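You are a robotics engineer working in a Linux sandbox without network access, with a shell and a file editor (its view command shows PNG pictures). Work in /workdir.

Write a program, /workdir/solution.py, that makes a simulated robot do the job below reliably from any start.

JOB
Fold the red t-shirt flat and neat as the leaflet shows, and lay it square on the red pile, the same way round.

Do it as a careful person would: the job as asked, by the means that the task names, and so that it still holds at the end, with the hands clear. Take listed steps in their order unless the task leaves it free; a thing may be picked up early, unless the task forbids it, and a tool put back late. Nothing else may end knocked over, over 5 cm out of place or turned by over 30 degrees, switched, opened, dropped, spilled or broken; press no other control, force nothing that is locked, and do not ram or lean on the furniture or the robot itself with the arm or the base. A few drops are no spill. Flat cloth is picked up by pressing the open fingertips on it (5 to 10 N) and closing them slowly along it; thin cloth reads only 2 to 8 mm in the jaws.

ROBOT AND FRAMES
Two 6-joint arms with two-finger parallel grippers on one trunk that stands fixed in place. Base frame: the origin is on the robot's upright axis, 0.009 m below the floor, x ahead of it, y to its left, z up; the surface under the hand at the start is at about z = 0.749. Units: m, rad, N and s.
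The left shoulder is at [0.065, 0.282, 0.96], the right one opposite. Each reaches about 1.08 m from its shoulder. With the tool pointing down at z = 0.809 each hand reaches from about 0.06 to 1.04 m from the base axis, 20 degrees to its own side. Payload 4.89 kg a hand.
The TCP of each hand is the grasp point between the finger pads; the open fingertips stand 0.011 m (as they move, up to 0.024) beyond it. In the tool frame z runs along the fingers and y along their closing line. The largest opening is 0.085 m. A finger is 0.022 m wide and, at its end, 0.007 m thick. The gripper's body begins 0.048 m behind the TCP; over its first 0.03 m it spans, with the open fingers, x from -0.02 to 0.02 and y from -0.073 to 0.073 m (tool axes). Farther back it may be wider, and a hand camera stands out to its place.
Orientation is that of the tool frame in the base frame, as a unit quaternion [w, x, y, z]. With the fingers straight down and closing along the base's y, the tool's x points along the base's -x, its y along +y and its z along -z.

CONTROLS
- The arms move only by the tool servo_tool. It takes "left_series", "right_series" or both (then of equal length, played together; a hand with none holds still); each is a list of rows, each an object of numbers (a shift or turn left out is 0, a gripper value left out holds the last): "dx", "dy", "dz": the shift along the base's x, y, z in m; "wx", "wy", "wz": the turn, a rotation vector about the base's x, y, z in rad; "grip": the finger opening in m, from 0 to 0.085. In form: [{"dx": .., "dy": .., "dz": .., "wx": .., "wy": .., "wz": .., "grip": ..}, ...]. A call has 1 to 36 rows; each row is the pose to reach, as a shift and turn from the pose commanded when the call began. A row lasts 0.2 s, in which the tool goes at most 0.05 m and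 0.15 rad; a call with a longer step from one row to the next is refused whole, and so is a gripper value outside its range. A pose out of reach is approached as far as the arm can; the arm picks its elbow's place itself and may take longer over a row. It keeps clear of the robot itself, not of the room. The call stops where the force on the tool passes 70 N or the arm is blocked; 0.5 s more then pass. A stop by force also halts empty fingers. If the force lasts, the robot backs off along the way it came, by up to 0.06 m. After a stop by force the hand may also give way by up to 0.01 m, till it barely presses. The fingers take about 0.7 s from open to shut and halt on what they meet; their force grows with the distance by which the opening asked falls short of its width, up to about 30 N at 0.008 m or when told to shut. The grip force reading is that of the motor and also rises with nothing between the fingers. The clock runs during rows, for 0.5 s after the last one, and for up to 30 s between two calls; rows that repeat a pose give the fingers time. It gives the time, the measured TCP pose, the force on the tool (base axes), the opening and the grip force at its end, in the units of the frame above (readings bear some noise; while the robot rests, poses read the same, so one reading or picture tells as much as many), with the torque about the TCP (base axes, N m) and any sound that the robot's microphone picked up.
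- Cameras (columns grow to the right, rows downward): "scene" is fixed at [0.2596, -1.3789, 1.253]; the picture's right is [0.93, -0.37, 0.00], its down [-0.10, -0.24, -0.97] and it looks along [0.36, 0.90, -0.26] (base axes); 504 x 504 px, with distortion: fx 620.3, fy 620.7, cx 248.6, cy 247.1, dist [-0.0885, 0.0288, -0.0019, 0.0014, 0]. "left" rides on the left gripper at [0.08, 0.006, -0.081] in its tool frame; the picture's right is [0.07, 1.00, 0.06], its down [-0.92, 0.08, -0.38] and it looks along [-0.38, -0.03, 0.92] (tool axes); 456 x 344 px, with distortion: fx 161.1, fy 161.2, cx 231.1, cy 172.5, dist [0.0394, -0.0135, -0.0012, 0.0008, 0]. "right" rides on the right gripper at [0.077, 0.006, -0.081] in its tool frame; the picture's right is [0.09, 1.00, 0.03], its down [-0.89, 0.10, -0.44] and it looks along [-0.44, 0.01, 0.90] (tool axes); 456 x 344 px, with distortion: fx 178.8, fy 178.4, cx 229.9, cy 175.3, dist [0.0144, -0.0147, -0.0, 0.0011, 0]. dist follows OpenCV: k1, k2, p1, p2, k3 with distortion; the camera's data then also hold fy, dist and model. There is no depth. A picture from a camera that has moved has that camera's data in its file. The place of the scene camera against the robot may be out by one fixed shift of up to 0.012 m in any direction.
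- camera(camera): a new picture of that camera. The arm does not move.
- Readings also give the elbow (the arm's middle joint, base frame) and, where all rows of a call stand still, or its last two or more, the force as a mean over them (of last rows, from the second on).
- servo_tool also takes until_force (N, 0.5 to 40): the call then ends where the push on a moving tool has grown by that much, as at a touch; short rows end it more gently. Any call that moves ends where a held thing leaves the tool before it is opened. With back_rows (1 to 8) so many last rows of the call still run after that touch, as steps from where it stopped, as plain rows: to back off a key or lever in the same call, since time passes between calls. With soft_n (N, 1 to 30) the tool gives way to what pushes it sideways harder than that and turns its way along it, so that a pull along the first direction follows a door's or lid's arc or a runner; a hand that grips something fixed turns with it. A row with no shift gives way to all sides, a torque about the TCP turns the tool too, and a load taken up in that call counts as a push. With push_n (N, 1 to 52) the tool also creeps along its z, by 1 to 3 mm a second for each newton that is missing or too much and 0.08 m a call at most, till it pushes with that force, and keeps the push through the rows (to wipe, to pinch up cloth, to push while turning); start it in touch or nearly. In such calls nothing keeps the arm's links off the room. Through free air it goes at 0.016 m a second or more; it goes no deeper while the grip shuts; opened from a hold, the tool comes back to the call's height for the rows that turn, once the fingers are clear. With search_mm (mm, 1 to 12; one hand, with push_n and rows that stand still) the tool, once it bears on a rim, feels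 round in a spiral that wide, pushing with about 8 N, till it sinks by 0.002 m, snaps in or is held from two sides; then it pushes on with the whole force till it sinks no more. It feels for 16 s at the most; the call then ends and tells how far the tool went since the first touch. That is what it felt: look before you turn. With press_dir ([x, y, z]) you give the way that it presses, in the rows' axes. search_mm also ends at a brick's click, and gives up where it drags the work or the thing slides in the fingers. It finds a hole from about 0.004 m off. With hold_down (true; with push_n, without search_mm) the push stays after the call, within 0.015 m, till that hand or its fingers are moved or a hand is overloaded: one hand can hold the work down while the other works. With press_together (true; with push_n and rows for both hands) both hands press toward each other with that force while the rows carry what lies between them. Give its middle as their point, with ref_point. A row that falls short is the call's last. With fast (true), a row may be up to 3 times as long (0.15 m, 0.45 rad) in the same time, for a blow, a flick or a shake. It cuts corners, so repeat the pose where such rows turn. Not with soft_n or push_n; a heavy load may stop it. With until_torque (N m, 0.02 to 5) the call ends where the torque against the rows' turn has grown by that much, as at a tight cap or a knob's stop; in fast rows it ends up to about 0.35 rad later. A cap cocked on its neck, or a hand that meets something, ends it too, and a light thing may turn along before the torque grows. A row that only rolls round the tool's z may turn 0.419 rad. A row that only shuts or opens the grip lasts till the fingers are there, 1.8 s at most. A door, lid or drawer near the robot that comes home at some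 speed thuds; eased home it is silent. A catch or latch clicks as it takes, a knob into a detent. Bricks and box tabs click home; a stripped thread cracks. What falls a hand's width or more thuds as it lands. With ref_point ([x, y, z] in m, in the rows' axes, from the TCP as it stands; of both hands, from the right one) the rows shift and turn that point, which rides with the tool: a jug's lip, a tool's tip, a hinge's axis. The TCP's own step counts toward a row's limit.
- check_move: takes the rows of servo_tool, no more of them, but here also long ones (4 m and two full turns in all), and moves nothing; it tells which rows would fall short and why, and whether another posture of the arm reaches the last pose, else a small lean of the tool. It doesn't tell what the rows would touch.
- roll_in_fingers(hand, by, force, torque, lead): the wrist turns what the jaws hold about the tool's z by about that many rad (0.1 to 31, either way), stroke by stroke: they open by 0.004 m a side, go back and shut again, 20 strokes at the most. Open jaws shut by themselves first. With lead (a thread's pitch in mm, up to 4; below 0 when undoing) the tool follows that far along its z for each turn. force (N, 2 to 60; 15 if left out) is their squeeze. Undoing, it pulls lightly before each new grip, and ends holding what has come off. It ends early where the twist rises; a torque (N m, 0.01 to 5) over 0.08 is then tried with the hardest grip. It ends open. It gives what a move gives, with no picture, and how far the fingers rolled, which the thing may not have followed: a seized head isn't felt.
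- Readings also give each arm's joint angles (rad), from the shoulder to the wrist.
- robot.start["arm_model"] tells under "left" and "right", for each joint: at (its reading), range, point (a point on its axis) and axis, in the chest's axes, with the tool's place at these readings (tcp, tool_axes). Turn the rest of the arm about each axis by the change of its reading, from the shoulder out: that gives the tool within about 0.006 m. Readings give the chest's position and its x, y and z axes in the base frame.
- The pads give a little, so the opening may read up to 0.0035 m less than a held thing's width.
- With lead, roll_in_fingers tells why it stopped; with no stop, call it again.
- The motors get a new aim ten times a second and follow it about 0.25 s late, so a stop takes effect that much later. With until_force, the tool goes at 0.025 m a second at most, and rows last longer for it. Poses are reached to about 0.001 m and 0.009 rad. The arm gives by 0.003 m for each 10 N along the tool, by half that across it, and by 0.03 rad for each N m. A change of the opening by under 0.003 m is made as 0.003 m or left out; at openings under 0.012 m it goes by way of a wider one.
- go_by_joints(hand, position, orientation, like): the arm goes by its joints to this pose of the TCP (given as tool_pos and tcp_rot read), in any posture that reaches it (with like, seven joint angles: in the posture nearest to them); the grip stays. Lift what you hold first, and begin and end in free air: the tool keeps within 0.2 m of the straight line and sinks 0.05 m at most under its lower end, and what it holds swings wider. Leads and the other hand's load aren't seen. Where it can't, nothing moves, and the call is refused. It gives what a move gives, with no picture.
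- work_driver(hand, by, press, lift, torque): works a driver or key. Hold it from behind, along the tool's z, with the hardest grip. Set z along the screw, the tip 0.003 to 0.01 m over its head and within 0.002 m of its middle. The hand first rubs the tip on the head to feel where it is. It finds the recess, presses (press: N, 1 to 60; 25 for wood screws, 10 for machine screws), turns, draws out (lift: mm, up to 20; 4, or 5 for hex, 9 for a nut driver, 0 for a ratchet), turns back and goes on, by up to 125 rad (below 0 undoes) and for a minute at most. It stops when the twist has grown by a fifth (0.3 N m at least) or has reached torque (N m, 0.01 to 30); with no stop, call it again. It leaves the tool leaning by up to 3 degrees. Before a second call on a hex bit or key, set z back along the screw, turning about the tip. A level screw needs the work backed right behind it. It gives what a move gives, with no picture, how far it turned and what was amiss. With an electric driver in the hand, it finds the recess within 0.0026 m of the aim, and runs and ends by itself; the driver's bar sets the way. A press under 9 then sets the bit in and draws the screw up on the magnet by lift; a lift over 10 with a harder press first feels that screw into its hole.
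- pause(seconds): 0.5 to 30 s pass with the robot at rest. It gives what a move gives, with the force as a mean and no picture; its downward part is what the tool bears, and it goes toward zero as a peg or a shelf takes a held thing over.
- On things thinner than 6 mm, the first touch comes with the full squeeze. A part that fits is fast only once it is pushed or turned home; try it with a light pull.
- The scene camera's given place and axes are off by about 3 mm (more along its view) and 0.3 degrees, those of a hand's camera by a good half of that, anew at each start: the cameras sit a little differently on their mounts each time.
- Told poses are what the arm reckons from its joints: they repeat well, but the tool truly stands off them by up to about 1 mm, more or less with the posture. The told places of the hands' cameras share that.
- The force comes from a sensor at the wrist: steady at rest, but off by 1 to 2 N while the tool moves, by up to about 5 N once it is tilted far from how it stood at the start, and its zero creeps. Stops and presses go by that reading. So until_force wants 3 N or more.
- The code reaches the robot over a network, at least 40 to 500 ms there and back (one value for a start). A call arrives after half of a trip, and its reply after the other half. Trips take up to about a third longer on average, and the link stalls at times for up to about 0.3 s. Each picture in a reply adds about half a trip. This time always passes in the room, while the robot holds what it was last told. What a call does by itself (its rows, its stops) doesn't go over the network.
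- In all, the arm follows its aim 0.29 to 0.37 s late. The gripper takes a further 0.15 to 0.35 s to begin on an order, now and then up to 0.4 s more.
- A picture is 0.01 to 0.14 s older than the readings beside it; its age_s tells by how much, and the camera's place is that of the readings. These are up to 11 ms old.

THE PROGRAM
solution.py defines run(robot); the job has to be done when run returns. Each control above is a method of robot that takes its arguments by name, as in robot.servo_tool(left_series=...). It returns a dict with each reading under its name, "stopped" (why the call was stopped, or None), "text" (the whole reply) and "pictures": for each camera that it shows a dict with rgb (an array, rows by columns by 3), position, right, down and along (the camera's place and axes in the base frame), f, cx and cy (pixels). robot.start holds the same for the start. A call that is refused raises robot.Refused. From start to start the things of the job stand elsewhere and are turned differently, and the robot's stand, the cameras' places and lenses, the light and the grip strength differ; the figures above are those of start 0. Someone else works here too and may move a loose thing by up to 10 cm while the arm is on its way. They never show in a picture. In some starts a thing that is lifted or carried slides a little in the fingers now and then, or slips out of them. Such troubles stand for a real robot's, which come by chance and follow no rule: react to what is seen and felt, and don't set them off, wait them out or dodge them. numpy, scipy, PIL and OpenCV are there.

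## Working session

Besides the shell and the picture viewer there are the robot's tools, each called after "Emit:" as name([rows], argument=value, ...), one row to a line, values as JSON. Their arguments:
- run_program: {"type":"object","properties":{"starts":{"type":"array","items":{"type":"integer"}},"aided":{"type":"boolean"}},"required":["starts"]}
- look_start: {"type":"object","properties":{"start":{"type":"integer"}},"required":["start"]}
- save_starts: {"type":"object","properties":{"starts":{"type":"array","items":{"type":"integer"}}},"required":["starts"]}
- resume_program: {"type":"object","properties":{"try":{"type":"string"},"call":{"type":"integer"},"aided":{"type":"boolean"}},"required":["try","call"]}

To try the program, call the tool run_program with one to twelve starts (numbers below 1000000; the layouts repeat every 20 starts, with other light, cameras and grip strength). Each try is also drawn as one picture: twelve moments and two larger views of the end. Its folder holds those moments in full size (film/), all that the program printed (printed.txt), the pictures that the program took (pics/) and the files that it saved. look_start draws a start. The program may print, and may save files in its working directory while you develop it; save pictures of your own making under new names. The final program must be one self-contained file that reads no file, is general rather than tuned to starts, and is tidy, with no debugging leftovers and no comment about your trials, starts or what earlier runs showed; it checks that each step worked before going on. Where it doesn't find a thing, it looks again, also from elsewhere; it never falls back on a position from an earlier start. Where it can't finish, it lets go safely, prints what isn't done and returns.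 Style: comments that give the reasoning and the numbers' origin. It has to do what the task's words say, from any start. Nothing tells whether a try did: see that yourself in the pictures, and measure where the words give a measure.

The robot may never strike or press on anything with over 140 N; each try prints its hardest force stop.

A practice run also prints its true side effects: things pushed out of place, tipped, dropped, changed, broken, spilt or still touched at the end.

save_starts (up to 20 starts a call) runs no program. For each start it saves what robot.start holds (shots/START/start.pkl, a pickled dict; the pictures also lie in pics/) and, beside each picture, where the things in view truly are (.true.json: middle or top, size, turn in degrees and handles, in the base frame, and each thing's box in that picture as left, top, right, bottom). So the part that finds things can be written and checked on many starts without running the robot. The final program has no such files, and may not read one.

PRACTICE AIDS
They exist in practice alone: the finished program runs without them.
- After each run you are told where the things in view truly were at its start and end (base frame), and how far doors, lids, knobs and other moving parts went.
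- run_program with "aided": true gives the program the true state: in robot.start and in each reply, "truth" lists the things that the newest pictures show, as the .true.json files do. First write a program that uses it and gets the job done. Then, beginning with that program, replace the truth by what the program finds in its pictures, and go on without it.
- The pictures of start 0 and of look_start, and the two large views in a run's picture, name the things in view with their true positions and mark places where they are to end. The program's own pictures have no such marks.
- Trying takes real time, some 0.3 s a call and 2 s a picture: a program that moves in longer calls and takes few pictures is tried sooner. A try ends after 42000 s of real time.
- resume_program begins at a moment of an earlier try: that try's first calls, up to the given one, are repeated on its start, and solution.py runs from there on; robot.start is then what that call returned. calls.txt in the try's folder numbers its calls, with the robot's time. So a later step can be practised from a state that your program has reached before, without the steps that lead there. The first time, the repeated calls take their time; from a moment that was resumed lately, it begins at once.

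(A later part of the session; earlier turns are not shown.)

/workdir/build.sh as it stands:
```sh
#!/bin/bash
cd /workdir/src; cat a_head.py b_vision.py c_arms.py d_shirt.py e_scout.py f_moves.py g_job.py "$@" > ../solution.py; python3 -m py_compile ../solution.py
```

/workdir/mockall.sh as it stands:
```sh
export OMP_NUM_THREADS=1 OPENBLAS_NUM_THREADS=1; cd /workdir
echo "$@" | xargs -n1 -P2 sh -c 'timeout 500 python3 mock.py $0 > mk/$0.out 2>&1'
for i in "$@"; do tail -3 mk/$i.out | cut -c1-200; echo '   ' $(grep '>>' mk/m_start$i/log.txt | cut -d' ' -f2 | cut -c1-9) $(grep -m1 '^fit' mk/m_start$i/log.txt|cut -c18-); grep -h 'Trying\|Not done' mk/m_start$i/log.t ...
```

```bash
cd /workdir && cat src/f_moves.py; sed -n 1,330p src/g_job.py
```

```text
# ---------------------------------------------------------------- the tracks of each step
#
# Each step is laid out in the shirt's frame, so that it can be tried on paper for any place
# on the table. A track begins where the finger on the cloth stands during the pinch.

BITE = 0.025                   # from the cloth's edge to that finger
LAYER = 0.0028                 # fingertips on the flat shirt's two layers stand 5.6 mm high
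SLOPE_SHARE = 0.55
HANG = LENGTH + 0.035          # held this high by any edge, the shirt clears the table
WIDEST_HOLD = 0.56             # from a cuff to the far corner of the hem, less the bites
LET_GO_LEAN = np.radians(35)   # fingers that point back along the cloth leave its edge flat
CREASE_OPENING = 0.056         # the eight layers of the last crease bulge further out
CREASE_HELD = 0.022            # how far that crease comes to lie behind the fingertips
CREASE_SPAN = FOLDED_SIZE[1] - 2 * BITE
FROM_HEM = np.array([(1, 0), (1, 0)])       # the ways in which two pinches sweep the cloth
FROM_SIDES = np.array([(0, -1), (0, 1)])
UNMOVED = Frame((0, 0), 0)


def pinch_pose(spot, z, inward, layers=2, opening=PINCH_OPENING):
    """Open fingers with one tip on a spot of the cloth. They lean so that the other tip,
    beyond the cloth's edge, is just clear of the table."""
    slope = (SLOPE_SHARE * layers * LAYER) / opening
    return pose_at(spot - inward * opening / 2, z + 0.005, inward, slope * inward)


def carried(before, after, stages):
    """Stages between two pairs of poses, in which the pair turns about its middle as one body."""
    pairs = np.array([before, after])
    middles = pairs[..., :2].mean(1, keepdims=True)
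    pairs[..., :2] -= middles
    turn = wrap(angle_of(pairs[1, 0]) - angle_of(pairs[0, 0]))
    pairs[1, :, 3] = pairs[0, :, 3] + turn + wrap(pairs[1, :, 3] - pairs[0, :, 3] - turn)
    poses = np.zeros((2, stages, 6))
    for k, share in enumerate(np.linspace(0, 1, stages + 2)[1:-1]):
        for pair, middle, weight, angle in zip(pairs, middles, (1 - share, share), turn * np.array([share, share - 1])):
            axes = Frame((0, 0), angle).axes
            poses[:, k] += weight * np.c_[middle + pair[:, :2] @ axes, pair[:, 2], pair[:, 3] + angle, pair[:, 4:] @ axes]
    return poses


def joined(first, second, stages=3):
    """Two pairs of tracks, with the carry from the one to the other."""
    first, second = np.array(first), np.array(second)
    return np.concatenate([first, carried(first[:, -1], second[:, 0], stages), second], 1)


def take_tracks(frame, z, spots, inward):
    """Pinch the cloth's edge at these spots and raise it a little."""
    return [[pinch_pose(spot, z, into), pose_at(spot, z + 0.04, into)]
            for spot, into in zip(frame.world(spots), inward @ frame.axes)]


def lay_tracks(frame, z, span=2 * (HALF_WIDTH - BITE) + 0.005, closing=FROM_HEM):
    """Lay the hanging shirt down a 45 degree slope, so that it trails behind the hands."""
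    end = BITE - TOP
    stages = ((end + HANG, HANG, 0), (end + HANG / 2, HANG / 2, 0), (end + 0.05, 0.045, 0.7), (end, 0.016, 0.7))
    return [[pose_at(frame.world((along, side * span / 2)), z + height, across @ frame.axes,
                     share * LET_GO_LEAN * frame.axes[0]) for along, height, share in stages]
            for side, across in zip((1, -1), closing)]


def shake_tracks(take, frame, z, span):
    """Lift the shirt, draw the hands apart (stage 5) and lay it down. How far they get is not
    known beforehand, so the tracks hold the lay at the widest and at the narrowest."""
    narrow = joined(take, lay_tracks(frame, z, span, FROM_SIDES), 2)
    return np.concatenate([narrow[:, :5], lay_tracks(frame, z, WIDEST_HOLD, FROM_SIDES), narrow[:, -1:]], 1)


def fold_tracks(spots, landings, z, layers, stages):
    """Carry cloth over a crease. The arc is a quarter flatter than a circle, or it would lift the crease."""
    return [[pinch_pose(spot, z, unit(landing - spot), layers)]
            + [pose_at(spot + (landing - spot) * (1 - np.cos(np.pi * share)) / 2,
                       z + 0.005 + share * (2 * layers * LAYER + 0.003)
                       + 0.375 * np.linalg.norm(landing - spot) * np.sin(np.pi * share),
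                       landing - spot, share * LET_GO_LEAN * unit(spot - landing))
               for share in np.linspace(0, 1, stages)[1:]] for spot, landing in zip(spots, landings)]


def skewed(tracks, angle):
    """Folding tracks with the pinch turned about the finger on the cloth. A fold mirrors the
    cloth, so the hand ends turned as far the other way."""
    tracks = np.array(tracks)
    first, turn = tracks[..., 0, :], Frame((0, 0), angle)
    to_finger = PINCH_OPENING / 2 * np.moveaxis(heading(first[..., 3] + np.pi / 2), 0, -1)
    first[..., :2] += to_finger - turn.world(to_finger)
    first[..., 4:] = turn.world(first[..., 4:])
    tracks[..., 3] += angle * np.cos(np.linspace(0, np.pi, tracks.shape[-2]))
    return tracks


def side_skews(side):
    """How the two pinches of a side fold may be turned, so that an arm can lean out to reach.
    The corner of the hem can be taken all the way round to the hem's own edge."""
    return dict(turns=[side * np.linspace(-0.8, 1.6, 7), np.linspace(-0.8, 0.8, 7)], turning=skewed)


def within_edges(sight, spot, *outward):
    """The spot, moved till it is one bite from the true edges in these directions."""
    for direction in outward if sight else ():
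        spot = sight.edge(spot, direction) - BITE * direction
    return spot


def side_tracks(frame, z, side, sight=None, stages=3, second=False):
    """One hand takes the hem's corner, the other the cuff near its upper corner.

    The second crease is measured from where the first truly lies, so that they run parallel.
    """
    up, out = frame.axes * [[1], [side]]
    hem, cuff = frame.world(HALF_OUTLINE[[0, 3]] * [1, side])
    if sight:
        cuff = sight.rim[np.argmax(sight.rim @ (out + 0.25 * up))]
    spots = np.array([within_edges(sight, hem + BITE * (up - out), out, -up),
                      within_edges(sight, cuff - 0.012 * up, out) - (0 if sight else BITE) * out])
    along = frame.local(spots)[:, 0]
    opposite = frame.world(np.c_[along, -side * crease(along)])
    if second:
        opposite = np.array([sight.edge(point, -out) for point in opposite])
    across = unit(out - TAPER * up)
    beyond = (spots - opposite) @ across - 2 * crease(along)
    return fold_tracks(spots, spots - 2 * np.outer(beyond, across), z, 2, stages)


def hem_tracks(frame, z, sight=None, stages=3):
    """Both hands take the hem by the creases and lay it just beyond the collar's top. It draws
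    level when the shirt is turned over, because it then goes round the outside of the bend."""
    spots = np.array([within_edges(sight, frame.world((BITE - TOP, side * (crease(-TOP) - BITE))),
                                   side * frame.axes[1], -frame.axes[0]) for side in (1, -1)])
    landings = frame.world(np.c_[np.full(2, TOP + 0.007 - BITE), frame.local(spots)[:, 1]])
    return fold_tracks(spots, landings, z, 4, stages)


def lift_tracks(frame, z, sight=None):
    """Peel the folded shirt off the table by its last crease, where the fingers clamp the flaps too."""
    up, left = frame.axes
    spots = [within_edges(sight, frame.world((BITE + 0.007, side * CREASE_SPAN / 2)), -up, side * left) + 0.003 * up
             for side in (1, -1)]
    return [[pinch_pose(spot, z, up, 8, CREASE_OPENING)]
            + [pose_at(spot + along * up, z + height, up) for along, height in ((0.04, 0.13), (0.16, 0.3))]
            for spot in spots]


def pile_tracks(pile, z, span=CREASE_SPAN):
    """Draw the hanging shirt from the pile's far edge to its near one, which turns it over."""
    hang = TOP - CREASE_HELD
    stages = ((hang - 0.11, hang + 0.03, 0), (hang + 0.01, hang + 0.018, 0), (hang / 2 + 0.005, hang / 2 + 0.014, 0.3),
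              (0.025, 0.04, 0.85), (0, 0.02, 1))
    return [[pose_at(pile.world((CREASE_HELD - FOLDED_SIZE[0] / 2 + along, side * span / 2)), z + height,
                     -pile.axes[0], share * 0.5 * LET_GO_LEAN * pile.axes[0]) for along, height, share in stages]
            for side in (-1, 1)]


def on_the_way(frame, goal, shares, pivot=(0, 0)):
    """Frames between two, the pivot going straight and the rest turning about it."""
    turn, start, end = wrap(goal.angle - frame.angle), frame.world(pivot), goal.world(pivot)
    frames = [Frame(start + share * (end - start), frame.angle + share * turn) for share in shares]
    return [Frame(at.world(np.negative(pivot)), at.angle) for at in frames]


def slide_track(frames, z, spot=(0, 0), closing=np.pi / 2):
    """Fingertips that press on a spot of a thing, and shift and turn with it through these frames."""
    return [pose_at(at.world(spot), z + 0.005, heading(at.angle + closing)) for at in frames]


# ---------------------------------------------------------------- handling cloth

HELD_WIDTH = 0.001             # empty jaws read 0; the task gives 2 mm at least for cloth
WHOLE_CREASE = 0.005           # all eight layers read 6 to 8 mm in the jaws, four about 4 mm
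BRISK = 0.08                   # m a row, for lifting
DOWN = [0, 0, -1]


class Fingers:
    """Pressing, pinching and letting go."""

    def __init__(self, hands, scout):
        self.hands, self.scout, self.room = hands, scout, hands.room

    def holding(self):
        return [hand for hand in HANDS if HELD_WIDTH < self.hands.width(hand) < 0.028]

    def touching_height(self, pose, opening, thickness):
        """A pose's height when the higher finger meets the cloth or the lower one the table."""
        tool_x, tool_y, tool_z = np.abs(rotation_of(pose)[2])
        return (self.room.z + max(thickness - tool_y * opening / 2, tool_y * (opening / 2 + 0.007))
                + 0.011 * tool_x - tip_rise(opening) * tool_z)

    def press(self, sight, plan, opening, thickness, force):
        """Set the open fingertips on the cloth, after a last look that it has not been moved."""
        hands = self.hands
        poses = {hand: track[0].copy() for hand, track in plan.items()}
        _, above = self.scout.planner.plan([[raised(pose, HOVER)] for pose in poses.values()],
                                           pressed=(), orders=[tuple(plan)], held=True)
        hands.go({hand: track[0] for hand, track in above.items()}, opening, plan)
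        if sight:
            self.scout.check_unmoved(sight, poses)
        unloaded = {hand: hands.force(hand)[2] for hand in poses}
        for pose in poses.values():
            pose[2] = self.touching_height(pose, opening, thickness) - 0.001
        hands.follow({hand: [raised(pose, 0.025), pose] for hand, pose in poses.items()}, [ROW_SHIFT, 0.013])
        for rows in (3, 3, 5, 8, 12, 20):
            if all(hands.force(hand)[2] - unloaded[hand] > 2.5 for hand in poses):
                return
            hands.play({hand: np.array([hands.pose[hand]] * rows) for hand in poses}, push_n=force, press_dir=DOWN)
        raise Setback('the fingertips met nothing')

    def pinch(self, sight, plan, layers, opening=PINCH_OPENING):
        """Take the cloth's edge at the start of each hand's track.

        One finger presses on the cloth and stays there while the other, just clear of the
        table, sweeps the edge up against it. So the rest of the shirt does not move. With no
        sight of an edge, both fingers close on the spot between them.
        """
        hands = self.hands
        sweeps = dict.fromkeys(plan, np.zeros(6))
        for hand, track in plan.items() if sight else ():
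            closing = rotation_of(track[0])[:, 1]
            inward = np.sign(np.diff(sight.depth(track[0][:2] + np.outer((-0.02, 0.02), closing[:2]))))
            sweeps[hand] = np.r_[inward * closing * opening / 2, 0, 0, 0]
        self.press(sight, plan, opening, layers * LAYER, PRESS_N)
        # The fingers lag the arm by about a row.
        shut, moved = np.array([[0, 0, 1, 2, 3, 4, 5, 5], [0, 0, 0, 1, 2, 3, 4, 5]]) / 5
        hands.play({hand: hands.pose[hand] + np.outer(moved, sweeps[hand]) for hand in plan},
                   opening * (1 - shut), push_n=PRESS_N, press_dir=DOWN)
        self.check_hold(plan)

    def slide(self, sight, plan, thickness, force):
        """Press on something with the fingers wide apart and take it along the tracks."""
        hands = self.hands
        self.press(sight, plan, WIDE_OPEN, thickness, force)
        level = {}
        for hand, track in plan.items():
            heights = np.array([self.touching_height(pose, WIDE_OPEN, thickness) for pose in track])
            level[hand] = np.c_[track[:, :2], hands.pose[hand][2] + heights - heights[0], track[:, 3:]][1:]
        hands.follow(level, 0.02, push_n=force, press_dir=DOWN)

    def check_hold(self, plan):
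        if set(self.holding()) != set(plan):
            raise Setback('a hand has no cloth in it')

    def let_go(self, holders, opening=0.03):
        """Open at least that far and draw the fingers back along themselves, then up, as far as there is room."""
        hands = self.hands
        tracks = hands.within_reach({hand: [hands.pose[hand], *withdrawn(hands.pose[hand])] for hand in holders})
        rows = hands.blend(tracks, [ROW_SHIFT, 0.023, ROW_SHIFT])
        gaps = hands.clearance(rows)
        roomy = np.minimum.accumulate(gaps) > min(gaps[0], 0) - 0.005
        hands.play(hands.eased({hand: poses[roomy] for hand, poses in rows.items()}),
                   np.clip(max(map(hands.width, holders)), opening, WIDE_OPEN))


def stages_of(plan, first, last=None):
    return {hand: track[first:last] for hand, track in plan.items()}


class Shirt:
    """What is remembered about the shirt from one look to the next."""

    def __init__(self):
        self.frame = None          # where it was last laid
        self.laid_by = None        # 'tips' or 'hem'
        self.hem_lays = 0          # since the last shake
        self.slides = 0            # since it was last lifted
        self.setbacks = 0          # in a row


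class Skill:
    """A part of the job. All parts share the robot and what is known of the room and the shirt."""

    def __init__(self, fingers, shirt):
        self.fingers, self.shirt, self.scout = fingers, shirt, fingers.scout
        self.hands, self.room, self.planner = fingers.hands, fingers.room, fingers.scout.planner

    def collar_hangs(self, frame):
        """Whether the collar is too far over the table's rim for the hem to be laid on it."""
        return self.room.table.outside(frame.world((TOP, 0))) > 0.03


# ---------------------------------------------------------------- sliding the shirt within reach

SLIDE_COST = 6.0               # what it is worth not to have to shift the shirt or the pile
LONGEST_PUSH = 0.22            # flat cloth buckles when 0.27 m of it are pushed ahead of the fingers


class Slider(Skill):
    """The skill that the others build on: where a step is out of reach, the shirt is slid first."""

    def slide_plan(self, outline, frames):
        """How to press on a shirt so that it follows these frames without buckling, or None."""
        room, planner, rim = self.room, self.planner, outline[::8]
        passed = np.array([frame.world(rim) for frame in frames])
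        if room.clear(passed[1:]).min() < -0.01 or room.hanging(passed[1:]).max() > OVERHANG + 0.02:
            return None
        settings = dict(pressed=range(len(frames)))
        closings = np.radians([90, 45, 135, 0])
        if np.linalg.norm(rim - rim.mean(0), axis=1).max() < 0.18:
            return planner.best([(0, 0, closing) for closing in closings],
                                lambda closing: [slide_track(frames, room.z, rim.mean(0), closing)], **settings)[1]
        spots = rim.mean(0) + lattice(*[np.arange(-0.28, 0.29, 0.04)] * 2).reshape(-1, 2)
        spots = spots[[cv2.pointPolygonTest(rim.astype(np.float32), tuple(spot), True) > 0.05 for spot in spots]]
        if len(spots) < 2:
            return None
        tracks = np.array([[slide_track(frames, room.z, spot, closing) for closing in closings] for spot in spots])
        left, right = (planner.alone(hand, tracks, **settings) for hand in HANDS)
        # For each spot and bit of the rim: how far that is pushed ahead of it, or borne along beside it.
        way = angle_of((frames[2].local(passed[3]) - frames[2].local(passed[1])).T)
        ahead, aside = (dot(rim - spots[:, None], heading(angle).T) for angle in (way, way + np.pi / 2))
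        burdens = np.maximum(ahead, 0.7 * np.abs(aside))
        options = []
        for k, j in itertools.permutations(range(len(spots)), 2):
            burden, crossed = np.minimum(burdens[k], burdens[j]).max(), (spots[j] - spots[k]) @ frames[2].axes[:, 1]
            if burden < LONGEST_PUSH and np.linalg.norm(spots[k] - spots[j]) > 0.15:
                options.append((left[k].min() + right[j].min(), 40 * burden + 5 * crossed,
                                [tracks[k, left[k].argmin()], tracks[j, right[j].argmin()]]))
        return planner.best(options, lambda pair: pair, tries=4, **settings)[1]

    def slide_goals(self, frame, outline, step, worth=IMPOSSIBLE, **settings):
        """Places for the shirt where a step costs less than `worth`, the way there included; best first."""
        room, planner, pivot = self.room, self.planner, outline.mean(0)
        # An open shirt wrinkles when it is turned; creases stiffen a folded one.
        limpness = 12 if cv2.contourArea(outline.astype(np.float32)) > 0.62 * SHIRT_AREA else 2.5
        goals = {}
        for turn in np.radians(sorted(range(-168, 181, 12), key=abs)):
            if len(goals) > 2 and limpness * abs(turn) > min(goals.values()):
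                break
            places, costs = room.places(outline, [frame.angle + turn])
            costs += [limpness * abs(turn) + 8 * np.linalg.norm(at.world(pivot) - frame.world(pivot)) for at in places]
            places, costs = places[costs < worth], costs[costs < worth]
            cost, _, place = planner.best(zip(planner.step_costs(places, step, **settings), costs, places),
                                          lambda place: step(place, room.z), tries=5, **settings)
            if cost < min(worth, IMPOSSIBLE):
                goals[place] = cost
        return sorted(goals, key=goals.get)

    def bring_within_reach(self, sight, frame, outline, step, pile=None, **settings):
        """Slide the shirt as far toward a good place for a step as the hands can go with it.
        `pile` is where the pile is going to stand then. Gives the shirt's new frame, or None."""
        pivot = outline.mean(0)
        with self.room.imagine(pile=pile or self.room.pile):
            goals = self.slide_goals(frame, outline, step, **settings)
        for some in (goals[:3], goals[3:]):
            for share, goal in itertools.product((1, 0.6, 0.35, 0.2), some):
                frames = on_the_way(frame, goal, np.linspace(0, share, 5), pivot)
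                plan = self.slide_plan(outline, frames)
                if plan:
                    self.fingers.slide(sight, plan, LAYER * min(2 * SHIRT_AREA / sight.area, 8), 5)
                    self.scout.shirt_at = frames[-1].world(pivot)
                    return frames[-1]
        return None

    def fetch(self, sight, step):
        """Slide a shirt that is not yet in order, if a few slides have not been spent on that already.

        `step` gets the frame that takes points of the table to where their cloth would then be.
        """
        shirt = self.shirt
        shirt.slides += 1
        moved = shirt.slides < 5 and self.bring_within_reach(sight, UNMOVED, sight.rim, step)
        if moved and shirt.frame:
            shirt.frame = Frame(moved.world(shirt.frame.centre), shirt.frame.angle + moved.angle)
        return bool(moved)

    def slide_for(self, sight, state, step, **settings):
        """Slide the shirt, folded as far as `state` says, toward where a step can be done.
        False if there is no such place."""
        self.shirt.slides += 1
        frame = self.bring_within_reach(sight, self.shirt.frame, folded_outline(*state), step, **settings)
        self.shirt.frame = frame or self.shirt.frame
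        return bool(frame)


# ---------------------------------------------------------------- spreading it face down

SHAKEN_OUTLINE = resample(np.array([(-TOP, 0.29), (TOP - 0.05, HALF_WIDTH), (TOP - 0.05, -HALF_WIDTH), (-TOP, -0.29)]))
WELL_LAID = 0.026              # a smooth shirt's outline fits within 22 mm
ASKEW = (0, 0.4, -0.4)         # how far a corner may be pinched off its best line, in rad


class Spreader(Slider):
    """Shakes the heap out till the hem shows, and lays the shirt down by that."""

    def tips(self, sight):
        """Pairs of places to take a crumpled shirt by, best first: sharp corners far apart.

        A corner beside the print is part of the chest, not of a cuff or the hem. What hung
        lowest in the last shake is a true end of the shirt, and taking it brings a new shape.
        Chance has a say, so that a choice that has failed is not made for ever.
        """
        found = []
        for k, angle, inward in sight.corners(widest=np.radians(148)):
            on_chest = (np.linalg.norm(sight.pizza - sight.rim[k], axis=1) < 0.045).sum() > 20
            found.append((sight.rim[k] + 1.2 * BITE * inward, inward, 0.05 * angle + 0.1 * on_chest))
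        pairs = [[np.array(part) for part in zip(*pair)] for pair in itertools.combinations(found, 2)]

        def dislike(pair):
            spots, _, flaws = pair
            novelty = self.hands.chance.uniform(0, 0.1 * self.shirt.setbacks)
            if self.shirt.laid_by == 'tips':
                novelty += 2 * self.shirt.frame.local(spots)[:, 0].max() + self.hands.chance.uniform(0, 0.06)
            return flaws.sum() - np.linalg.norm(spots[0] - spots[1]) - novelty

        return [pair[:2] for pair in sorted(pairs, key=dislike)]

    def lift(self, sight, plan, layers, frame, by):
        """Pinch the shirt and carry it to where it hangs free, ready to be laid out in a frame."""
        self.fingers.pinch(sight, plan, layers)
        self.shirt.frame, self.shirt.laid_by, self.shirt.slides = frame, by, 0
        self.scout.shirt_at = frame.centre
        self.hands.follow(stages_of(plan, 1, 5), [0.02, BRISK, BRISK, BRISK])
        self.fingers.check_hold(plan)

    def shaking_places(self, span):
        """Options for laying down a shirt that hangs from two tips this far apart."""
        room, planner = self.room, self.planner
        frames, further = room.places(SHAKEN_OUTLINE, room.headings(15))
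        rough = planner.step_costs(frames, lambda frame, z: lay_tracks(frame, z, span), pressed=())
        frames, further, rough = (part[rough < IMPOSSIBLE] for part in (frames, further, rough))
        # What trails some 0.3 m behind the hands is to be taken next.
        further += np.minimum(20, planner.step_costs(frames, lambda frame, z: take_tracks(
            frame, z, [(0.08, 0.17), (0.08, -0.17)], [(-1, 0)] * 2)))
        # It should also hang over the table, in case it slips, and have room to turn out wide.
        outposts = [(-0.1, 0.3), (-0.1, -0.3), (TOP + 0.06, 0)]
        further += [20 * np.maximum(0.08 - room.free(frame.world(outposts)), 0).sum()
                    + 2 * abs(frame.axes[1] @ unit(frame.centre)) for frame in frames]
        return list(zip(rough, further, frames))

    def shake_out(self, sight):
        """Take two tips, pull the cloth taut between them and lay it down again."""
        hands, planner, z = self.hands, self.planner, self.room.z
        for rank, (spots, inward) in enumerate(self.tips(sight)[:6]):
            take = take_tracks(UNMOVED, z, spots, inward)
            if planner.plan(take, turns=ASKEW)[0] > IMPOSSIBLE:
                if rank == 0 and self.fetch(sight, lambda moved, z: take_tracks(moved, z, spots, inward)):
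                    return
                continue
            span, line = max(np.linalg.norm(spots[0] - spots[1]) - 0.02, 0.33), angle_of(spots[0] - spots[1])
            options = [(rough, further + 0.5 * abs(wrap(frame.angle + order * np.pi / 2 - line)), (frame, order))
                       for rough, further, frame in self.shaking_places(span) for order in (1, -1)]
            _, plan, option = planner.best(options, lambda option: shake_tracks(take[::option[1]], option[0], z, span),
                                           turns=ASKEW)
            if plan:
                break
        else:
            return self.hang_from_one_hand(sight)
        self.shirt.hem_lays = 0
        self.lift(sight, plan, 3, option[0], 'tips')
        hands.follow(stages_of(plan, 5, 6), 0.005, until_force=4)
        # The cloth takes about 130 N a metre, so 24 mm less leaves 1 N of pull.
        span = np.linalg.norm((hands.pose['left'] - hands.pose['right'])[:2]) - 0.024
        tracks = np.array(lay_tracks(self.shirt.frame, z, span))
        tracks[..., 3] = [track[5:9, 3] for track in plan.values()]
        hands.follow(planner.demand(tracks, pressed=(), orders=[tuple(plan)], held=True))
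        self.fingers.let_go(plan)

    def hang_from_one_hand(self, sight):
        """For a shirt that two hands cannot take."""
        options = [(0, angle, take_tracks(UNMOVED, self.room.z, [sight.rim[k] + 1.2 * BITE * inward], [inward]))
                   for k, angle, inward in sight.corners(widest=np.radians(170))]
        plan = self.planner.best(options, lambda tracks: tracks, turns=ASKEW)[1]
        if not plan:
            raise GiveUp('the shirt is out of reach')
        self.fingers.pinch(sight, plan, 3)
        self.trail(*plan)

    def trail(self, hand):
        """Lay a shirt that hangs from one hand down at length, where both its ends can be taken."""
        room, planner = self.room, self.planner
        frames, further = room.places(resample(Frame((0, 0), 0, (0.64, 0.24)).corners()), room.headings(30))
        further += np.minimum(20, planner.step_costs(frames, lambda frame, z: take_tracks(
            frame, z, [(TOP, 0), (-TOP, 0)], [(-1, 0), (1, 0)])))
        _, plan, frame = planner.best([(0, cost, frame) for cost, frame in zip(further, frames)],
                                      lambda frame: lay_tracks(frame, room.z, 0)[:1],
                                      tries=100, pressed=(), orders=[(hand,)])
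        if not plan:
            raise GiveUp('there is no place within reach to lay the shirt down')
        self.shirt.laid_by, self.shirt.hem_lays, self.shirt.slides = None, 0, 0
        self.scout.shirt_at = frame.centre
        self.hands.go({hand: plan[hand][0]}, None, plan)
        self.hands.follow(stages_of(plan, 1))
        self.fingers.let_go(plan)

    def folding_places(self, angles):
        """Options for laying the shirt by its hem, with what the steps that follow would cost there."""
        room, planner = self.room, self.planner
        frames, narrow = room.places(OUTLINE, angles)
        rough = planner.step_costs(frames, lay_tracks, pressed=())
        frames, narrow, rough = (part[rough < IMPOSSIBLE] for part in (frames, narrow, rough))
        # With the collar pointing the pile's way, the arms would cross in turning the shirt over.
        narrow += [SLIDE_COST * (frame.axes[0] @ room.pile.axes[0] > 0.15) for frame in frames]
        steps = [(functools.partial(side_tracks, side=side), side_skews(side)) for side in (1, -1)]
        steps += [(hem_tracks, {}), (lift_tracks, {})]
        # A step that is out of reach costs a slide, which suits the shirt less while it lies open.
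```

```bash
cd /workdir && sed -n 330,710p src/g_job.py; cat src/dev.py src/x2.py
```

```text
        # A step that is out of reach costs a slide, which suits the shirt less while it lies open.
        most = SLIDE_COST * np.array([4, 4, 1, 1])
        least = np.outer([self.collar_hangs(frame) for frame in frames], most * [0, 0, 1, 0])
        costs = np.transpose([planner.step_costs(frames, step, **how) for step, how in steps]).clip(least, most)
        # The rough costs ignore the other arm, so the promising places are planned in full.
        best = np.inf
        for k in np.argsort(rough + narrow + costs.sum(1)):
            if rough[k] + narrow[k] + costs[k].sum() < best + 1.5:
                planned = [planner.plan(step(frames[k], room.z), **how)[0] for step, how in steps]
                costs[k] = np.clip(planned, least[k], most)
                best = min(best, rough[k] + narrow[k] + costs[k].sum())
        return list(zip(rough, narrow + costs.sum(1), frames))

    def lay_by_hem(self, sight, hem):
        """Take the hem's corners, let the shirt hang and lay it face down."""
        planner, z = self.planner, self.room.z
        lying = Frame(hem.mean(0), angle_of(hem[1] - hem[0]) + np.pi / 2)
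        up, left = lying.axes
        spots = np.array([within_edges(sight, corner + BITE * (up - side * left), side * left, -up)
                          for corner, side in zip(hem, (1, -1))])
        way = -1 if sight.shows_front(lying) else 1

        def tracks(frame, inward, moved=UNMOVED):
            return joined(take_tracks(moved, z, spots, inward @ lying.axes)[::way],
                          lay_tracks(frame, z, closing=inward * [way, 1]), 2)

        angles, places = self.room.headings(15), []
        handy = way * up @ heading(angles) > -0.3
        for some in (angles[handy], angles[~handy]):
            found = self.folding_places(some)
            places += found
            # A corner that is taken from its side can be reached further off, but lies less smooth afterwards.
            options = [(rough, further + extra + 1 - way * up @ frame.axes[0], (frame, inward))
                       for rough, further, frame in found for extra, inward in ((0, FROM_HEM), (2, FROM_SIDES))]
            _, plan, option = planner.best(options, lambda option: tracks(*option))
            if plan:
                self.shirt.hem_lays += 1
                self.lift(sight, plan, 2, option[0], 'hem')
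                self.hands.follow(stages_of(plan, 5))
                self.fingers.let_go(plan)
                return
        # A shirt that happens to lie flat and face down can be folded where it is.
        frame, misfit = sight.fit(OUTLINE, Frame(lying.world((TOP, 0)), lying.angle), self.room.table)
        if way > 0 and misfit < WELL_LAID:
            self.shirt.frame, self.shirt.laid_by = frame, 'hem'
            return
        frame = planner.best(places, lambda frame: lay_tracks(frame, z), pressed=())[2]
        if not frame:
            raise GiveUp('too little of the table is within reach to spread the shirt')
        if not self.fetch(sight, lambda moved, z: tracks(frame, FROM_SIDES, moved)):
            self.shake_out(sight)


# ---------------------------------------------------------------- folding it

# How far the shirt is folded: which sides are in, and whether the hem is up.
FLAT, SIDES_IN, HALVED = ((), False), ((1, -1), False), ((1, -1), True)
STATES = (FLAT, ((1,), False), ((-1,), False), SIDES_IN, HALVED)


class Folder(Slider):
    """The leaflet's three folds."""

    def recognise(self, sight):
        """How far the shirt is folded, or None if it is not in order.

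        A twisted shirt does not fit within 50 mm. A flat one that is neither twisted nor well
        laid is worth laying once more, unless it had to be slid: it would be again.
        """
        shirt = self.shirt
        best = (0.035, None, shirt.frame)
        for state in STATES if shirt.laid_by == 'hem' else ():
            outline = folded_outline(*state)
            if abs(sight.area / cv2.contourArea(outline.astype(np.float32)) - 1) < 0.25:
                frame, misfit = sight.fit(outline, shirt.frame, self.room.table)
                if misfit < best[0]:
                    best = (misfit, state, frame)
        misfit, state, shirt.frame = best
        return None if state == FLAT and misfit > WELL_LAID and shirt.hem_lays < 2 and not shirt.slides else state

    def fold(self, sight, plan, layers):
        self.fingers.pinch(sight, plan, layers)
        try:
            self.hands.follow(stages_of(plan, 1), 0.035)
            self.fingers.check_hold(plan)
        except Setback:
            # Taking back what is still held leaves the shirt as it lay.
            self.hands.follow({hand: track[1::-1] for hand, track in plan.items()}, 0.035)
            raise
        self.fingers.let_go(plan)

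    def fold_side(self, sight, done):
        room, frame = self.room, self.shirt.frame
        sides = [side for side in (1, -1) if side not in done]
        # A corner that hangs over the table's rim cannot be pinched.
        plans = [self.planner.plan(side_tracks(frame, room.z, side, sight, 7, bool(done)), **side_skews(side))
                 for side in sides if room.table.outside(frame.world(HALF_OUTLINE[:3] * [1, side])).max() < 0]
        cost, plan = min(plans, key=lambda plan: plan[0], default=(IMPOSSIBLE, None))
        if cost < IMPOSSIBLE:
            self.fold(sight, plan, 2)
        elif not any(self.slide_for(sight, (done, False), functools.partial(side_tracks, side=side), **side_skews(side))
                     for side in sides):
            raise GiveUp('a side of the shirt cannot be brought within reach')

    def fold_hem(self, sight):
        cost, plan = self.planner.plan(hem_tracks(self.shirt.frame, self.room.z, sight, 7))
        if cost < IMPOSSIBLE and not self.collar_hangs(self.shirt.frame):
            self.fold(sight, plan, 4)
        elif not self.slide_for(sight, SIDES_IN, hem_tracks):
            raise GiveUp('the hem cannot be brought within reach')


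# ---------------------------------------------------------------- laying it on the pile

TOE_IN = np.radians(15)
PILE_SIZE = (0.244, 0.215)     # round its widest parts
NEAT = 0.015                   # the task's limit for what sticks out
IN_PLACE = 0.044               # the task allows 5 cm; the cameras may err by the rest
PUSH_OPENING = 0.075           # wide, so that the pile turns square to the two fingertips


class Stacker(Slider):
    """Turns the folded shirt over onto the pile. A pile that only one hand reaches is drawn
    nearer for that, and afterwards pushed back."""

    def __init__(self, fingers, shirt):
        super().__init__(fingers, shirt)
        self.home = None           # where the pile belongs, once it has been drawn nearer
        self.astray = np.inf       # how far from there it was last seen

    def transfer_tracks(self, frame, z, sight=None):
        lifts = lift_tracks(frame, z, sight)
        span = np.linalg.norm((lifts[0][-1] - lifts[1][-1])[:2])
        return joined(lifts, pile_tracks(self.room.pile, z + self.room.pile_height, span))

    def transfer_plan(self, sight):
        """Fingers that swing apart while they hold the crease work the inner flaps out of the
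        fold. So they turn toward each other after the pinch, and keep that lean if they can."""
        tracks = self.transfer_tracks(self.shirt.frame, self.room.z, sight)
        plain = self.planner.demand(tracks)
        inward = tracks[::-1, :, :2] - tracks[:, :, :2]
        inward /= np.linalg.norm(inward, axis=-1, keepdims=True)
        gained = TOE_IN * (np.arange(tracks.shape[1]) > 0)
        needed = dot(np.array(list(plain.values()))[..., 4:], inward) - gained
        # Stages 6 and 7 lie over the pile's far edge, where an arm may have to lean in order to reach.
        at_pinch = np.maximum(needed[:, 0], needed[:, 6:8].max(1) - np.radians(5))
        tracks[..., 4:] += (at_pinch[:, None] + gained)[..., None] * inward
        cost, plan = self.planner.plan(tracks)
        return plan if cost < IMPOSSIBLE else plain

    def put_on_pile(self, sight):
        """True once the shirt is on the pile; False if it had to be slid first."""
        hands, room = self.hands, self.room
        self.scout.measure_pile(sight)
        drawing, stand = self.pile_stand()
        with room.imagine(pile=stand):
            cost = self.planner.plan(self.transfer_tracks(self.shirt.frame, room.z, sight))[0]
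        cost += IMPOSSIBLE * (stand.outside(sight.rim).min() < 0.005)
        worth = cost - SLIDE_COST
        if worth > SLIDE_COST / 2 and self.slide_for(sight, HALVED, self.transfer_tracks, pile=stand, worth=worth):
            return False
        if cost > IMPOSSIBLE:
            raise GiveUp('the folded shirt cannot be brought within reach')
        if drawing:
            self.home = self.home or room.pile
            self.fingers.slide(None, drawing, room.pile_height, 10)
            room.pile = stand
            self.scout.measure_pile(sight)
        plan = self.transfer_plan(sight)
        self.fingers.pinch(sight, plan, 4, CREASE_OPENING)      # eight loose layers press down to four
        hands.settle()
        if min(map(hands.width, plan)) < WHOLE_CREASE:
            raise Setback('a hand has missed some layers of the crease')
        self.shirt.laid_by = None
        hands.follow(stages_of(plan, 1, 3))
        self.fingers.check_hold(plan)
        hands.follow(stages_of(plan, 3), [ROW_SHIFT] * 4 + [0.035] * 3 + [0.02])
        self.fingers.let_go(plan)
        return True

    def pile_stand(self):
        """The plan that draws the pile to where both hands reach over it, or None if it can stay; and that place."""
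        room, planner, pile = self.room, self.planner, self.room.pile
        top = room.z + room.pile_height
        staying = planner.plan(pile_tracks(pile, top), pressed=())[0]
        if staying < SLIDE_COST:
            return None, pile
        rim = resample(pile.corners())[::10]
        goals = [Frame(pile.centre + shift, pile.angle, pile.size)
                 for shift in lattice(*[np.arange(-0.44, 0.45, 0.02)] * 2).reshape(-1, 2)
                 if room.table.outside(rim + shift).max() < -0.02
                 and all(room.leaflet.outside(rim + share * shift).min() > 0.03 * share for share in (1, 0.7, 0.4))]
        costs = planner.step_costs(goals, lambda goal, z: pile_tracks(goal, top), pressed=())
        effort = np.array([2 + 20 * np.linalg.norm(goal.centre - pile.centre) for goal in goals])
        options = [(planner.plan(pile_tracks(goals[k], top), pressed=())[0] + effort[k], goals[k])
                   for k in np.argsort(costs + effort)[:60]]
        options = [(0, cost + 300 * self.left_over(goal), goal) for cost, goal in options if cost < IMPOSSIBLE]
        cost, plan, goal = planner.best(options, lambda goal: [slide_track(on_the_way(pile, goal, (0, 0.5, 1)), top)],
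                                        pressed=range(3), turns=(0, 0.7, -0.7))
        if min(cost, staying) >= IMPOSSIBLE:
            raise GiveUp('the pile is out of reach for two hands')
        return (plan, goal) if cost < staying else (None, pile)

    def next_push(self, pile, home):
        """The plan that pushes the pile toward its home, square to one side, and where it then stands; or None."""
        room = self.room
        missing = -home.local(pile.centre)
        for axis in np.argsort(-np.abs(missing)):
            way, by = np.sign(missing[axis]) * home.axes[axis], min(abs(missing[axis]), 0.15)
            if by < 0.016:
                break
            goal = Frame(pile.centre + by * way, home.angle, pile.size)
            # The fingers slant, which keeps the gripper off the shirt on top. Their tips meet the
            # second shirt from below, well above the table, so they may set out from beyond its rim.
            # The flanks lie 1 cm within the footprint, which goes round the shoulders.
            side = pile.centre - (home.size / 2 - (0, 0.01))[axis] * way
            track = [pose_at(side + along * way, room.z + height, left_of(way), LET_GO_LEAN * way)
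                     for along, height in ((-0.045, HOVER), (-0.045, 0.016), (by, 0.016))]
            wider = Frame(room.table.centre, room.table.angle, room.table.size + 0.2)
            with room.imagine(pile=goal, berth=0, table=wider):
                cost, plan = self.planner.plan([track], pressed=(1, 2))
            if cost < IMPOSSIBLE:
                return plan, goal
        return None

    def left_over(self, stand):
        """How far from its home the pile would end, if it were pushed back from a stand."""
        home = self.home or self.room.pile
        with self.room.imagine(pile_height=self.room.pile_height + FOLDED_HEIGHT):
            while push := self.next_push(stand, home):
                stand = push[1]
        return np.linalg.norm(stand.centre - home.centre)

    def push_home(self):
        """Give the pile the next push that it needs. True if it needs none, or is in place and gains no more."""
        hands, room = self.hands, self.room
        self.scout.measure_pile()
        before, self.astray = self.astray, np.linalg.norm(room.pile.centre - self.home.centre)
        enough = IN_PLACE / 2 if self.astray < before - 0.005 else IN_PLACE
        push = self.astray > enough and self.next_push(room.pile, self.home)
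        if not push:
            if self.astray > IN_PLACE:
                raise GiveUp('no hand reaches the side that has to be pushed')
            return True
        plan, goal = push
        hands.go({hand: track[0] for hand, track in plan.items()}, PUSH_OPENING, plan)
        hands.follow(stages_of(plan, 1), [0.03, 0.012])
        room.pile = goal
        self.fingers.let_go(plan, WIDE_OPEN)
        return False

    def lies_neatly(self):
        """Whether the shirt on the pile shows its print in the middle and upright, and nothing juts out."""
        bare = self.room.pile
        try:
            pile, pizza = self.scout.sight_pile()
            jut = Frame((0, 0), 0, PILE_SIZE).outside(self.scout.silhouette()).max()
        except Setback:
            return False
        shift = np.abs(bare.local(pizza.mean(0)) - bare.local(self.scout.pile_print.mean(0))).max()
        print(f'On the pile: the print is {shift * 1000:.0f} mm off, the cloth juts out by {jut * 1000:.0f} mm.')
        return shift < 0.025 and jut < NEAT and abs(wrap(pile.angle - bare.angle)) < np.radians(10)

    def take_off_pile(self):
        """Lift the shirt off the pile again by its middle. Gives the hand that holds it."""
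        room = self.room
        track = [pose_at(room.pile.centre, room.z + room.pile_height + up, room.pile.axes[1]) for up in (0, 0.3)]
        plan = self.planner.demand([track], turns=(0, 0.8, -0.8))
        self.fingers.pinch(None, plan, room.pile_height / LAYER, CREASE_OPENING)
        self.hands.follow(stages_of(plan, 1))
        return next(iter(plan))


# ---------------------------------------------------------------- the whole job

MOST_STEPS = 60                # six steps do it if nothing goes wrong
MOST_SETBACKS = 10             # in a row


class Job:
    def __init__(self, robot):
        self.room, self.shirt = Room(), Shirt()
        self.hands = Hands(robot, self.room)
        self.scout = Scout(self.hands, Planner(self.hands.arms, self.room))
        self.fingers = Fingers(self.hands, self.scout)
        self.spreader, self.folder, self.stacker = (
            skill(self.fingers, self.shirt) for skill in (Spreader, Folder, Stacker))

    def step(self):
        """Look at the shirt and do what it needs next. True once it lies neatly on the pile."""
        shirt = self.shirt
        if self.scout.pile_print is None:
            self.scout.survey()
        sight = self.scout.sight_shirt()
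        if not sight:
            if self.scout.feel_pile() < self.room.pile_height + LAYER:
                raise GiveUp('the shirt is neither on the table nor on the pile')
            return self.accept_or_take_back()
        state = self.folder.recognise(sight)
        if shirt.setbacks > 4:
            self.spreader.shake_out(sight)
        elif not state or state != HALVED and sight.shows_front(Frame(shirt.frame.world((-TOP, 0)), shirt.frame.angle)):
            # What two lays by the hem have not straightened is twisted, and a third would not help.
            hem = sight.hem() if shirt.hem_lays < 2 + bool(state) else None
            if hem is None:
                self.spreader.shake_out(sight)
            else:
                self.spreader.lay_by_hem(sight, hem)
        elif state == HALVED:
            return self.stacker.put_on_pile(sight) and self.accept_or_take_back()
        elif state == SIDES_IN:
            self.folder.fold_hem(sight)
        else:
            self.folder.fold_side(sight, state[0])
        return False

    def accept_or_take_back(self):
        """True if the shirt lies neatly on the pile; if not, it goes back onto the table."""
        height = self.room.pile_height + FOLDED_HEIGHT
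        with self.room.imagine(pile_height=height):
            holder = None if self.stacker.lies_neatly() else self.stacker.take_off_pile()
        if holder:
            self.spreader.trail(holder)
        else:
            self.room.pile_height = height
        return not holder

    def put_down(self):
        """Lay whatever is still held on the free part of the table and let go of it."""
        hands, room = self.hands, self.room
        high = [hand for hand in self.fingers.holding()
                if hands.pose[hand][2] > room.z + 0.06 or room.free(hands.pose[hand]) < 0]
        keeper = max(high, key=hands.width, default=None)
        engaged = [hand for hand in HANDS if hand != keeper
                   and (hand in self.fingers.holding() or hands.pose[hand][2] < room.z + 0.03)]
        if engaged:
            with contextlib.suppress(Setback):      # once open, they get away with the next move
                self.fingers.let_go(engaged)
        if keeper:
            self.spreader.trail(keeper)
        return True

    def rest(self):
        self.hands.go({hand: self.hands.home(hand) for hand in HANDS}, WIDE_OPEN)
        return True

    def persist(self, what, step):
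        """Repeat a step till it reports its end, freeing the hands after each setback. False if it never does."""
        shirt, why = self.shirt, 'it took too many steps'
        shirt.setbacks = 0
        for _ in range(MOST_STEPS):
            try:
                if shirt.setbacks:
                    self.put_down()
                if step():
                    return True
                shirt.setbacks = 0
            except (Setback, GiveUp) as trouble:
                shirt.setbacks += 1
                if isinstance(trouble, GiveUp) or shirt.setbacks > MOST_SETBACKS:
                    why = trouble
                    break
                print('Trying again:', trouble)
        print(f'Not done: {what} ({why}).')
        return False


def run(robot):
    job = Job(robot)
    if job.persist('folding the shirt and laying it on the pile', job.step):
        print('The shirt lies folded on the pile.')
    else:
        job.persist('laying down what was held', job.put_down)
    if job.stacker.home:
        job.persist('putting the pile back', job.stacker.push_home)
    job.persist('taking the hands away', job.rest)

# ---------------- development only
import os, time, pickle, builtins
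_LOG = open('log.txt', 'w')
def log(*a):
    with np.printoptions(precision=3, suppress=True, linewidth=200):
        builtins.print(*a, file=_LOG, flush=True)
try: START = int(os.getcwd().split('start')[-1].split('_')[0])
except ValueError: START = 0
class Spy:
    def __init__(s, robot):
        s.r = robot; s.start = robot.start; s.Refused = robot.Refused; s.n = 0; s.t0 = time.time(); s.truth = None; s.all = []; s.t = 0
    def camera(s, camera):
        r = s.r.camera(camera=camera); s.n += 1
        s.all = r.get('truth', [])
        for t in s.all:
            if t['name'] == 'red t-shirt' and t != s.truth:
                new = s.truth is None or t['own_corners'] != s.truth['own_corners']
                s.truth = t
                if new: log(f'#{s.n}   truth', t['own_corners'], t['neck'], t['top_z'], t['lies_open'])
        return r
    def servo_tool(s, **k):
        import sys
        f = sys._getframe(1); names = []
        while f and len(names) < 2:
            if f.f_code.co_name not in ('play', 'follow'): names.append(f.f_code.co_name)
            f = f.f_back
        r = s.r.servo_tool(**k); s.n += 1
        if names[0] != 'go' or r['stopped']:
            log(f"#{s.n} [{time.time()-s.t0:.0f} t={r['time']} +{r['time']-s.t:.1f}] {names[0]}", *[f"{h[0]}:{np.round(r[h+'_tool_pos'],3).tolist()} F{r[h+'_ft_force']} w{r[h+'_width']} g{r[h+'_finger_force']}".replace(', ', ' ') for h in HANDS if h+'_series' in k], (r['stopped'] or '')[11:75])
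        s.t = r['time']
        return r
    def __getattr__(s, name):
        s.n += 1
        return getattr(s.r, name)
_pic = Hands.picture
def _picture(self, hand):
    p = _pic(self, hand)
    os.makedirs('pk', exist_ok=True); pickle.dump(p, open(f'pk/{self.robot.n:03d}_{hand}.pkl', 'wb'))
    return p
Hands.picture = _picture
def mvs(job, centre, z, name, hand='right'):
    h = job.hands; pics = []
    for d in ((0, 0), (0.1, 0.02), (0.02, 0.11), (-0.11, 0.03), (-0.02, -0.11)):
        pics.append(h.look(centre - [0.03, 0], z - job.room.z + 0.26, centre + d, [hand]))
    pickle.dump((pics, centre, z, h.robot.all), open(name + '.mvs', 'wb'))

def _trace(name):
    cls = next(c for c in (Slider, Spreader, Folder, Stacker, Job) if name in vars(c)); f = getattr(cls, name)
    def g(self, *a, **k):
        log(f'>> {name} cpu={time.process_time():.0f}')
        r = f(self, *a, **k)
        if name == 'bring_within_reach' and r: log('slide', a[1].centre, np.degrees(a[1].angle).round(), r.centre, np.degrees(r.angle).round())
        return r
    setattr(cls, name, g)
for _n in ('shake_out','hang_from_one_hand','fetch','lay_by_hem','bring_within_reach','fold_side','fold_hem','put_on_pile','put_down','trail','take_off_pile','push_home'): _trace(_n)
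_fit = Sight.fit
def _f(self, outline, *a):
    frame, misfit = _fit(self, outline, *a); log('fit', np.ptp(outline, axis=0), round(misfit, 3), frame.centre, round(np.degrees(frame.angle), 1)); return frame, misfit
Sight.fit = _f
_tp = Stacker.transfer_plan
def _t(self, sight):
    plan = _tp(self, sight); P = np.array(list(plan.values())); inw = P[::-1, :, :2] - P[:, :, :2]; inw /= np.linalg.norm(inw, axis=-1, keepdims=True)
    log('toe', round(self.planner.plan(self.transfer_tracks(self.shirt.frame, self.room.z, sight))[0], 1), np.degrees(dot(P[..., 4:], inw)).round().astype(int).tolist()); return plan
Stacker.transfer_plan = _t
_sight = Scout.sight_shirt
def _s(self):
    r = self.hands.robot
    s = _sight(self)
    if s: pickle.dump((self.room.z, s.rim, s.pizza, r.truth), open(f'pk/{r.n:03d}.sight', 'wb')); log('sight', r.n, s.centre, round(s.area, 4))
    self.count = getattr(self, 'count', 0) + 1
    if time.time() - r.t0 > LIMIT or self.count > 26: raise GiveUp('time')
    return s
Scout.sight_shirt = _s
def print(*a): log('PRINT', *a); builtins.print(str(a[-1])[-70:])
LIMIT = 5400
_pd = Job.put_down
def _p(self):
    self.fails = getattr(self, 'fails', 0) + 1
    for h in (*HANDS, 'scene'): self.hands.robot.camera(camera=h)
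    if self.fails == 14: raise GiveUp('fails')
    return _pd(self)
Job.put_down = _p
_mp = Scout.measure_pile
def _m(self, *a):
    _mp(self, *a); r = self.room; f = lambda F: (F.centre, F.angle)
    log('pile', self.hands.robot.n, r.pile.centre, round(np.degrees(r.pile.angle), 1), r.pile.size, round(r.pile_height, 4), [(t['centre'], t['yaw'] + 90) for t in self.hands.robot.all if t['name'].startswith('folded')])
    if not os.path.exists('room.pkl'): pickle.dump(dict(z=r.z, table=f(r.table), leaflet=f(r.leaflet), pile=f(r.pile), pile_height=r.pile_height, heap=(self.shirt_at, 0)), open('room.pkl', 'wb'))
Scout.measure_pile = _m
_rest = Job.rest
def _r(job):
    if job.room.pile_height > 0.075:
        job.hands.robot.camera(camera='scene')
        mvs(job, job.room.pile.centre, job.room.z + job.room.pile_height - FOLDED_HEIGHT, 'end')
    return _rest(job)
Job.rest = _r
_run = run
def run(robot): _run(Spy(robot))
```

```bash
cd /workdir && ./build.sh dev.py x2.py && timeout 570 ./mockall.sh 0 19 7 3
```

```text
room 0 sim 290 awake 113 cpu 79 on pile [-0.119 -0.101] [0.126 0.103]
    shake_out lay_by_he fold_side fold_side fold_hem put_on_pi push_home push_home push_home push_home 0.007 [0.689 0.036] 72.0
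room 19 sim 396 awake 171 cpu 62 on pile [-0.119 -0.102] [0.126 0.102]
    shake_out fetch bring_wit shake_out lay_by_he fold_side fold_side bring_wit fold_side fold_hem bring_wit fold_hem put_on_pi bring_wit push_home push_home push_home 0.007 [0.856 0.016] 174.5
room 7 sim 346 awake 128 cpu 64 on pile [-0.12  -0.102] [0.127 0.103]
    shake_out lay_by_he fold_side fold_side fold_hem bring_wit fold_hem put_on_pi bring_wit put_on_pi push_home push_home push_home 0.006 [ 0.75 -0.269] 245.4
  !! arms 7 -0.012 pinch lift shake_out
room 3 sim 227 awake 89 cpu 77 on pile [-0.119 -0.101] [0.127 0.104]
    shake_out lay_by_he fold_side fold_side fold_hem put_on_pi 0.009 [0.608 0.046] 181.0
```

```bash
cd /workdir && sed -n 288,328p src/c_arms.py; cat lg.sh; cat ends2.py | head -60; tail -3 truth_end.txt
```

```text
            costs[near[first:first + 60]] = self.rough_cost(tracks[near[first:first + 60]], **options)
        return costs

    def plan(self, tracks, turns=(0,), orders=None, **options):
        """The cheapest way to follow one or two tracks: its cost, and poses for each hand.

        `orders` lists which hands may take the tracks. With `held`, the yaws stay as given.
        """
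        best = (np.inf, None)
        for order in orders or itertools.permutations(HANDS, len(tracks)):
            ways = [self.ways(*each, **options) for each in zip(order, tracks, itertools.cycle(np.atleast_2d(turns)))]
            for pair in sorted(itertools.product(*ways), key=lambda pair: sum(way[0] for way in pair))[:12]:
                if sum(way[0] for way in pair) >= best[0] or best[1] and max(way[0] for way in pair) > IMPOSSIBLE:
                    break
                cost, poses = self.together(order, [way[2:] for way in pair])
                cost += sum(way[1] for way in pair)
                if cost < best[0]:
                    best = (cost, dict(zip(order, poses)))
        return best

    def demand(self, tracks, **options):
        cost, plan = self.plan(tracks, **options)
        if cost > IMPOSSIBLE:
            raise Setback('the arms cannot reach for the next step')
        return plan

    def best(self, options, tracks_of, tries=25, **settings):
        """Of options given as (rough cost, further cost, option), the cheapest that can be planned:
        its whole cost, the plan and the option."""
        best = (IMPOSSIBLE, None, None)
        for count, (rough, further, option) in enumerate(sorted(options, key=lambda o: o[0] + o[1])):
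            if rough + further >= best[0] or count > tries * (1 if best[1] else 20):
                break
            cost, plan = self.plan(tracks_of(option), **settings)
            if cost + further < best[0]:
                best = (cost + further, plan, option)
        return best

    def gap(self, order, poses):
        """The least clearance of these hands in poses (hand, ..., 6), from all that limits them."""
        shapes = [self.arms[hand].shape(part) for hand, part in zip(order, poses)]
#!/bin/bash
# compact log: lg.sh run start
grep -v '^still\| press \| feel \|truth' runs/$1_start$2/log.txt | sed -E 's/ F\[[^]]*\]//g; s/ g[0-9.]+//g; s/ t=[0-9.]+//' | cut -c1-${3:-170}
"""ends2.py RUN [starts]: edge views + heights in the true pile frame (from truth_end.txt)"""
import sys; A=sys.argv[1:]; sys.argv=sys.argv[:1]; __name__='x'
exec(open('/workdir/mvs.py').read())
mm=lambda v:str(np.rint(np.array(v)*1000).astype(int).tolist()).replace(' ','')
ims=[]
for l in open('/workdir/truth_end.txt'):
    w=l.split()
    if w[0]!=A[0] or A[1:] and w[1] not in A[1:]: continue
    v=np.array(w[2:],float); F=Frame(v[:2],np.radians(v[3]+90)); P=v[4:].reshape(-1,3); Q=np.c_[F.local(P),P[:,2]-v[2]-.0105]
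    pics,c,z,T=L(f'/workdir/runs/{w[0]}_start{w[1]}/end.mvs'); H,col,ok=heights(pics,F,z)
    inner=ok.copy(); inner[:50]=inner[275:]=False; inner[:,:62]=inner[:,258:]=False
    print(w[1],'est',mm(F.local(c)),'mid',mm(Q[0]),'hem',mm(Q[1:3]),'neck',mm(Q[3]),'H5/50/90/99',mm(np.percentile(H[inner],[5,50,90,99])))
    g=np.arange(.16,-.16,-.001); q=F.world(lattice(g,g)); halves=[]
    for side in (1,-1):
        p=max(pics,key=lambda p:side*F.local(np.array(p['position']))[1]); u,vv,_=project(p,np.dstack([q,np.full(q.shape[:2],z+.015)]))
        im=cv2.remap(p['rgb'],u.astype('f4'),vv.astype('f4'),cv2.INTER_CUBIC); halves.append(im[:,:160] if side>0 else im[:,160:])
    out=[np.hstack(halves).copy(),np.ascontiguousarray(cv2.applyColorMap(np.clip(H/.05*255,0,255).astype('u1'),cv2.COLORMAP_JET)[...,::-1]*ok[...,None]).astype('u1')]
    for im in out: cv2.rectangle(im,(160-107,160-122),(160+107,160+122),(255,255,255))
    cv2.putText(out[0],w[1],(3,14),0,.5,(255,255,0)); ims.append(np.vstack(out))
tools.save('v/a.png',tools.grid(ims,min(len(ims),6)))
042 618 0.486 -0.529 0.792 -96 0.473 -0.53 0.816 0.583 -0.505 0.821 0.579 -0.598 0.819 0.6 -0.549 0.815
042 619 0.597 -0.588 0.786 -83 0.59 -0.594 0.81 0.696 -0.537 0.811 0.704 -0.636 0.808 0.714 -0.581 0.798
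042 415 0.505 -0.241 0.8 -156 0.505 -0.24 0.827 0.634 -0.31 0.811 0.487 -0.351 0.812 0.567 -0.339 0.812
```

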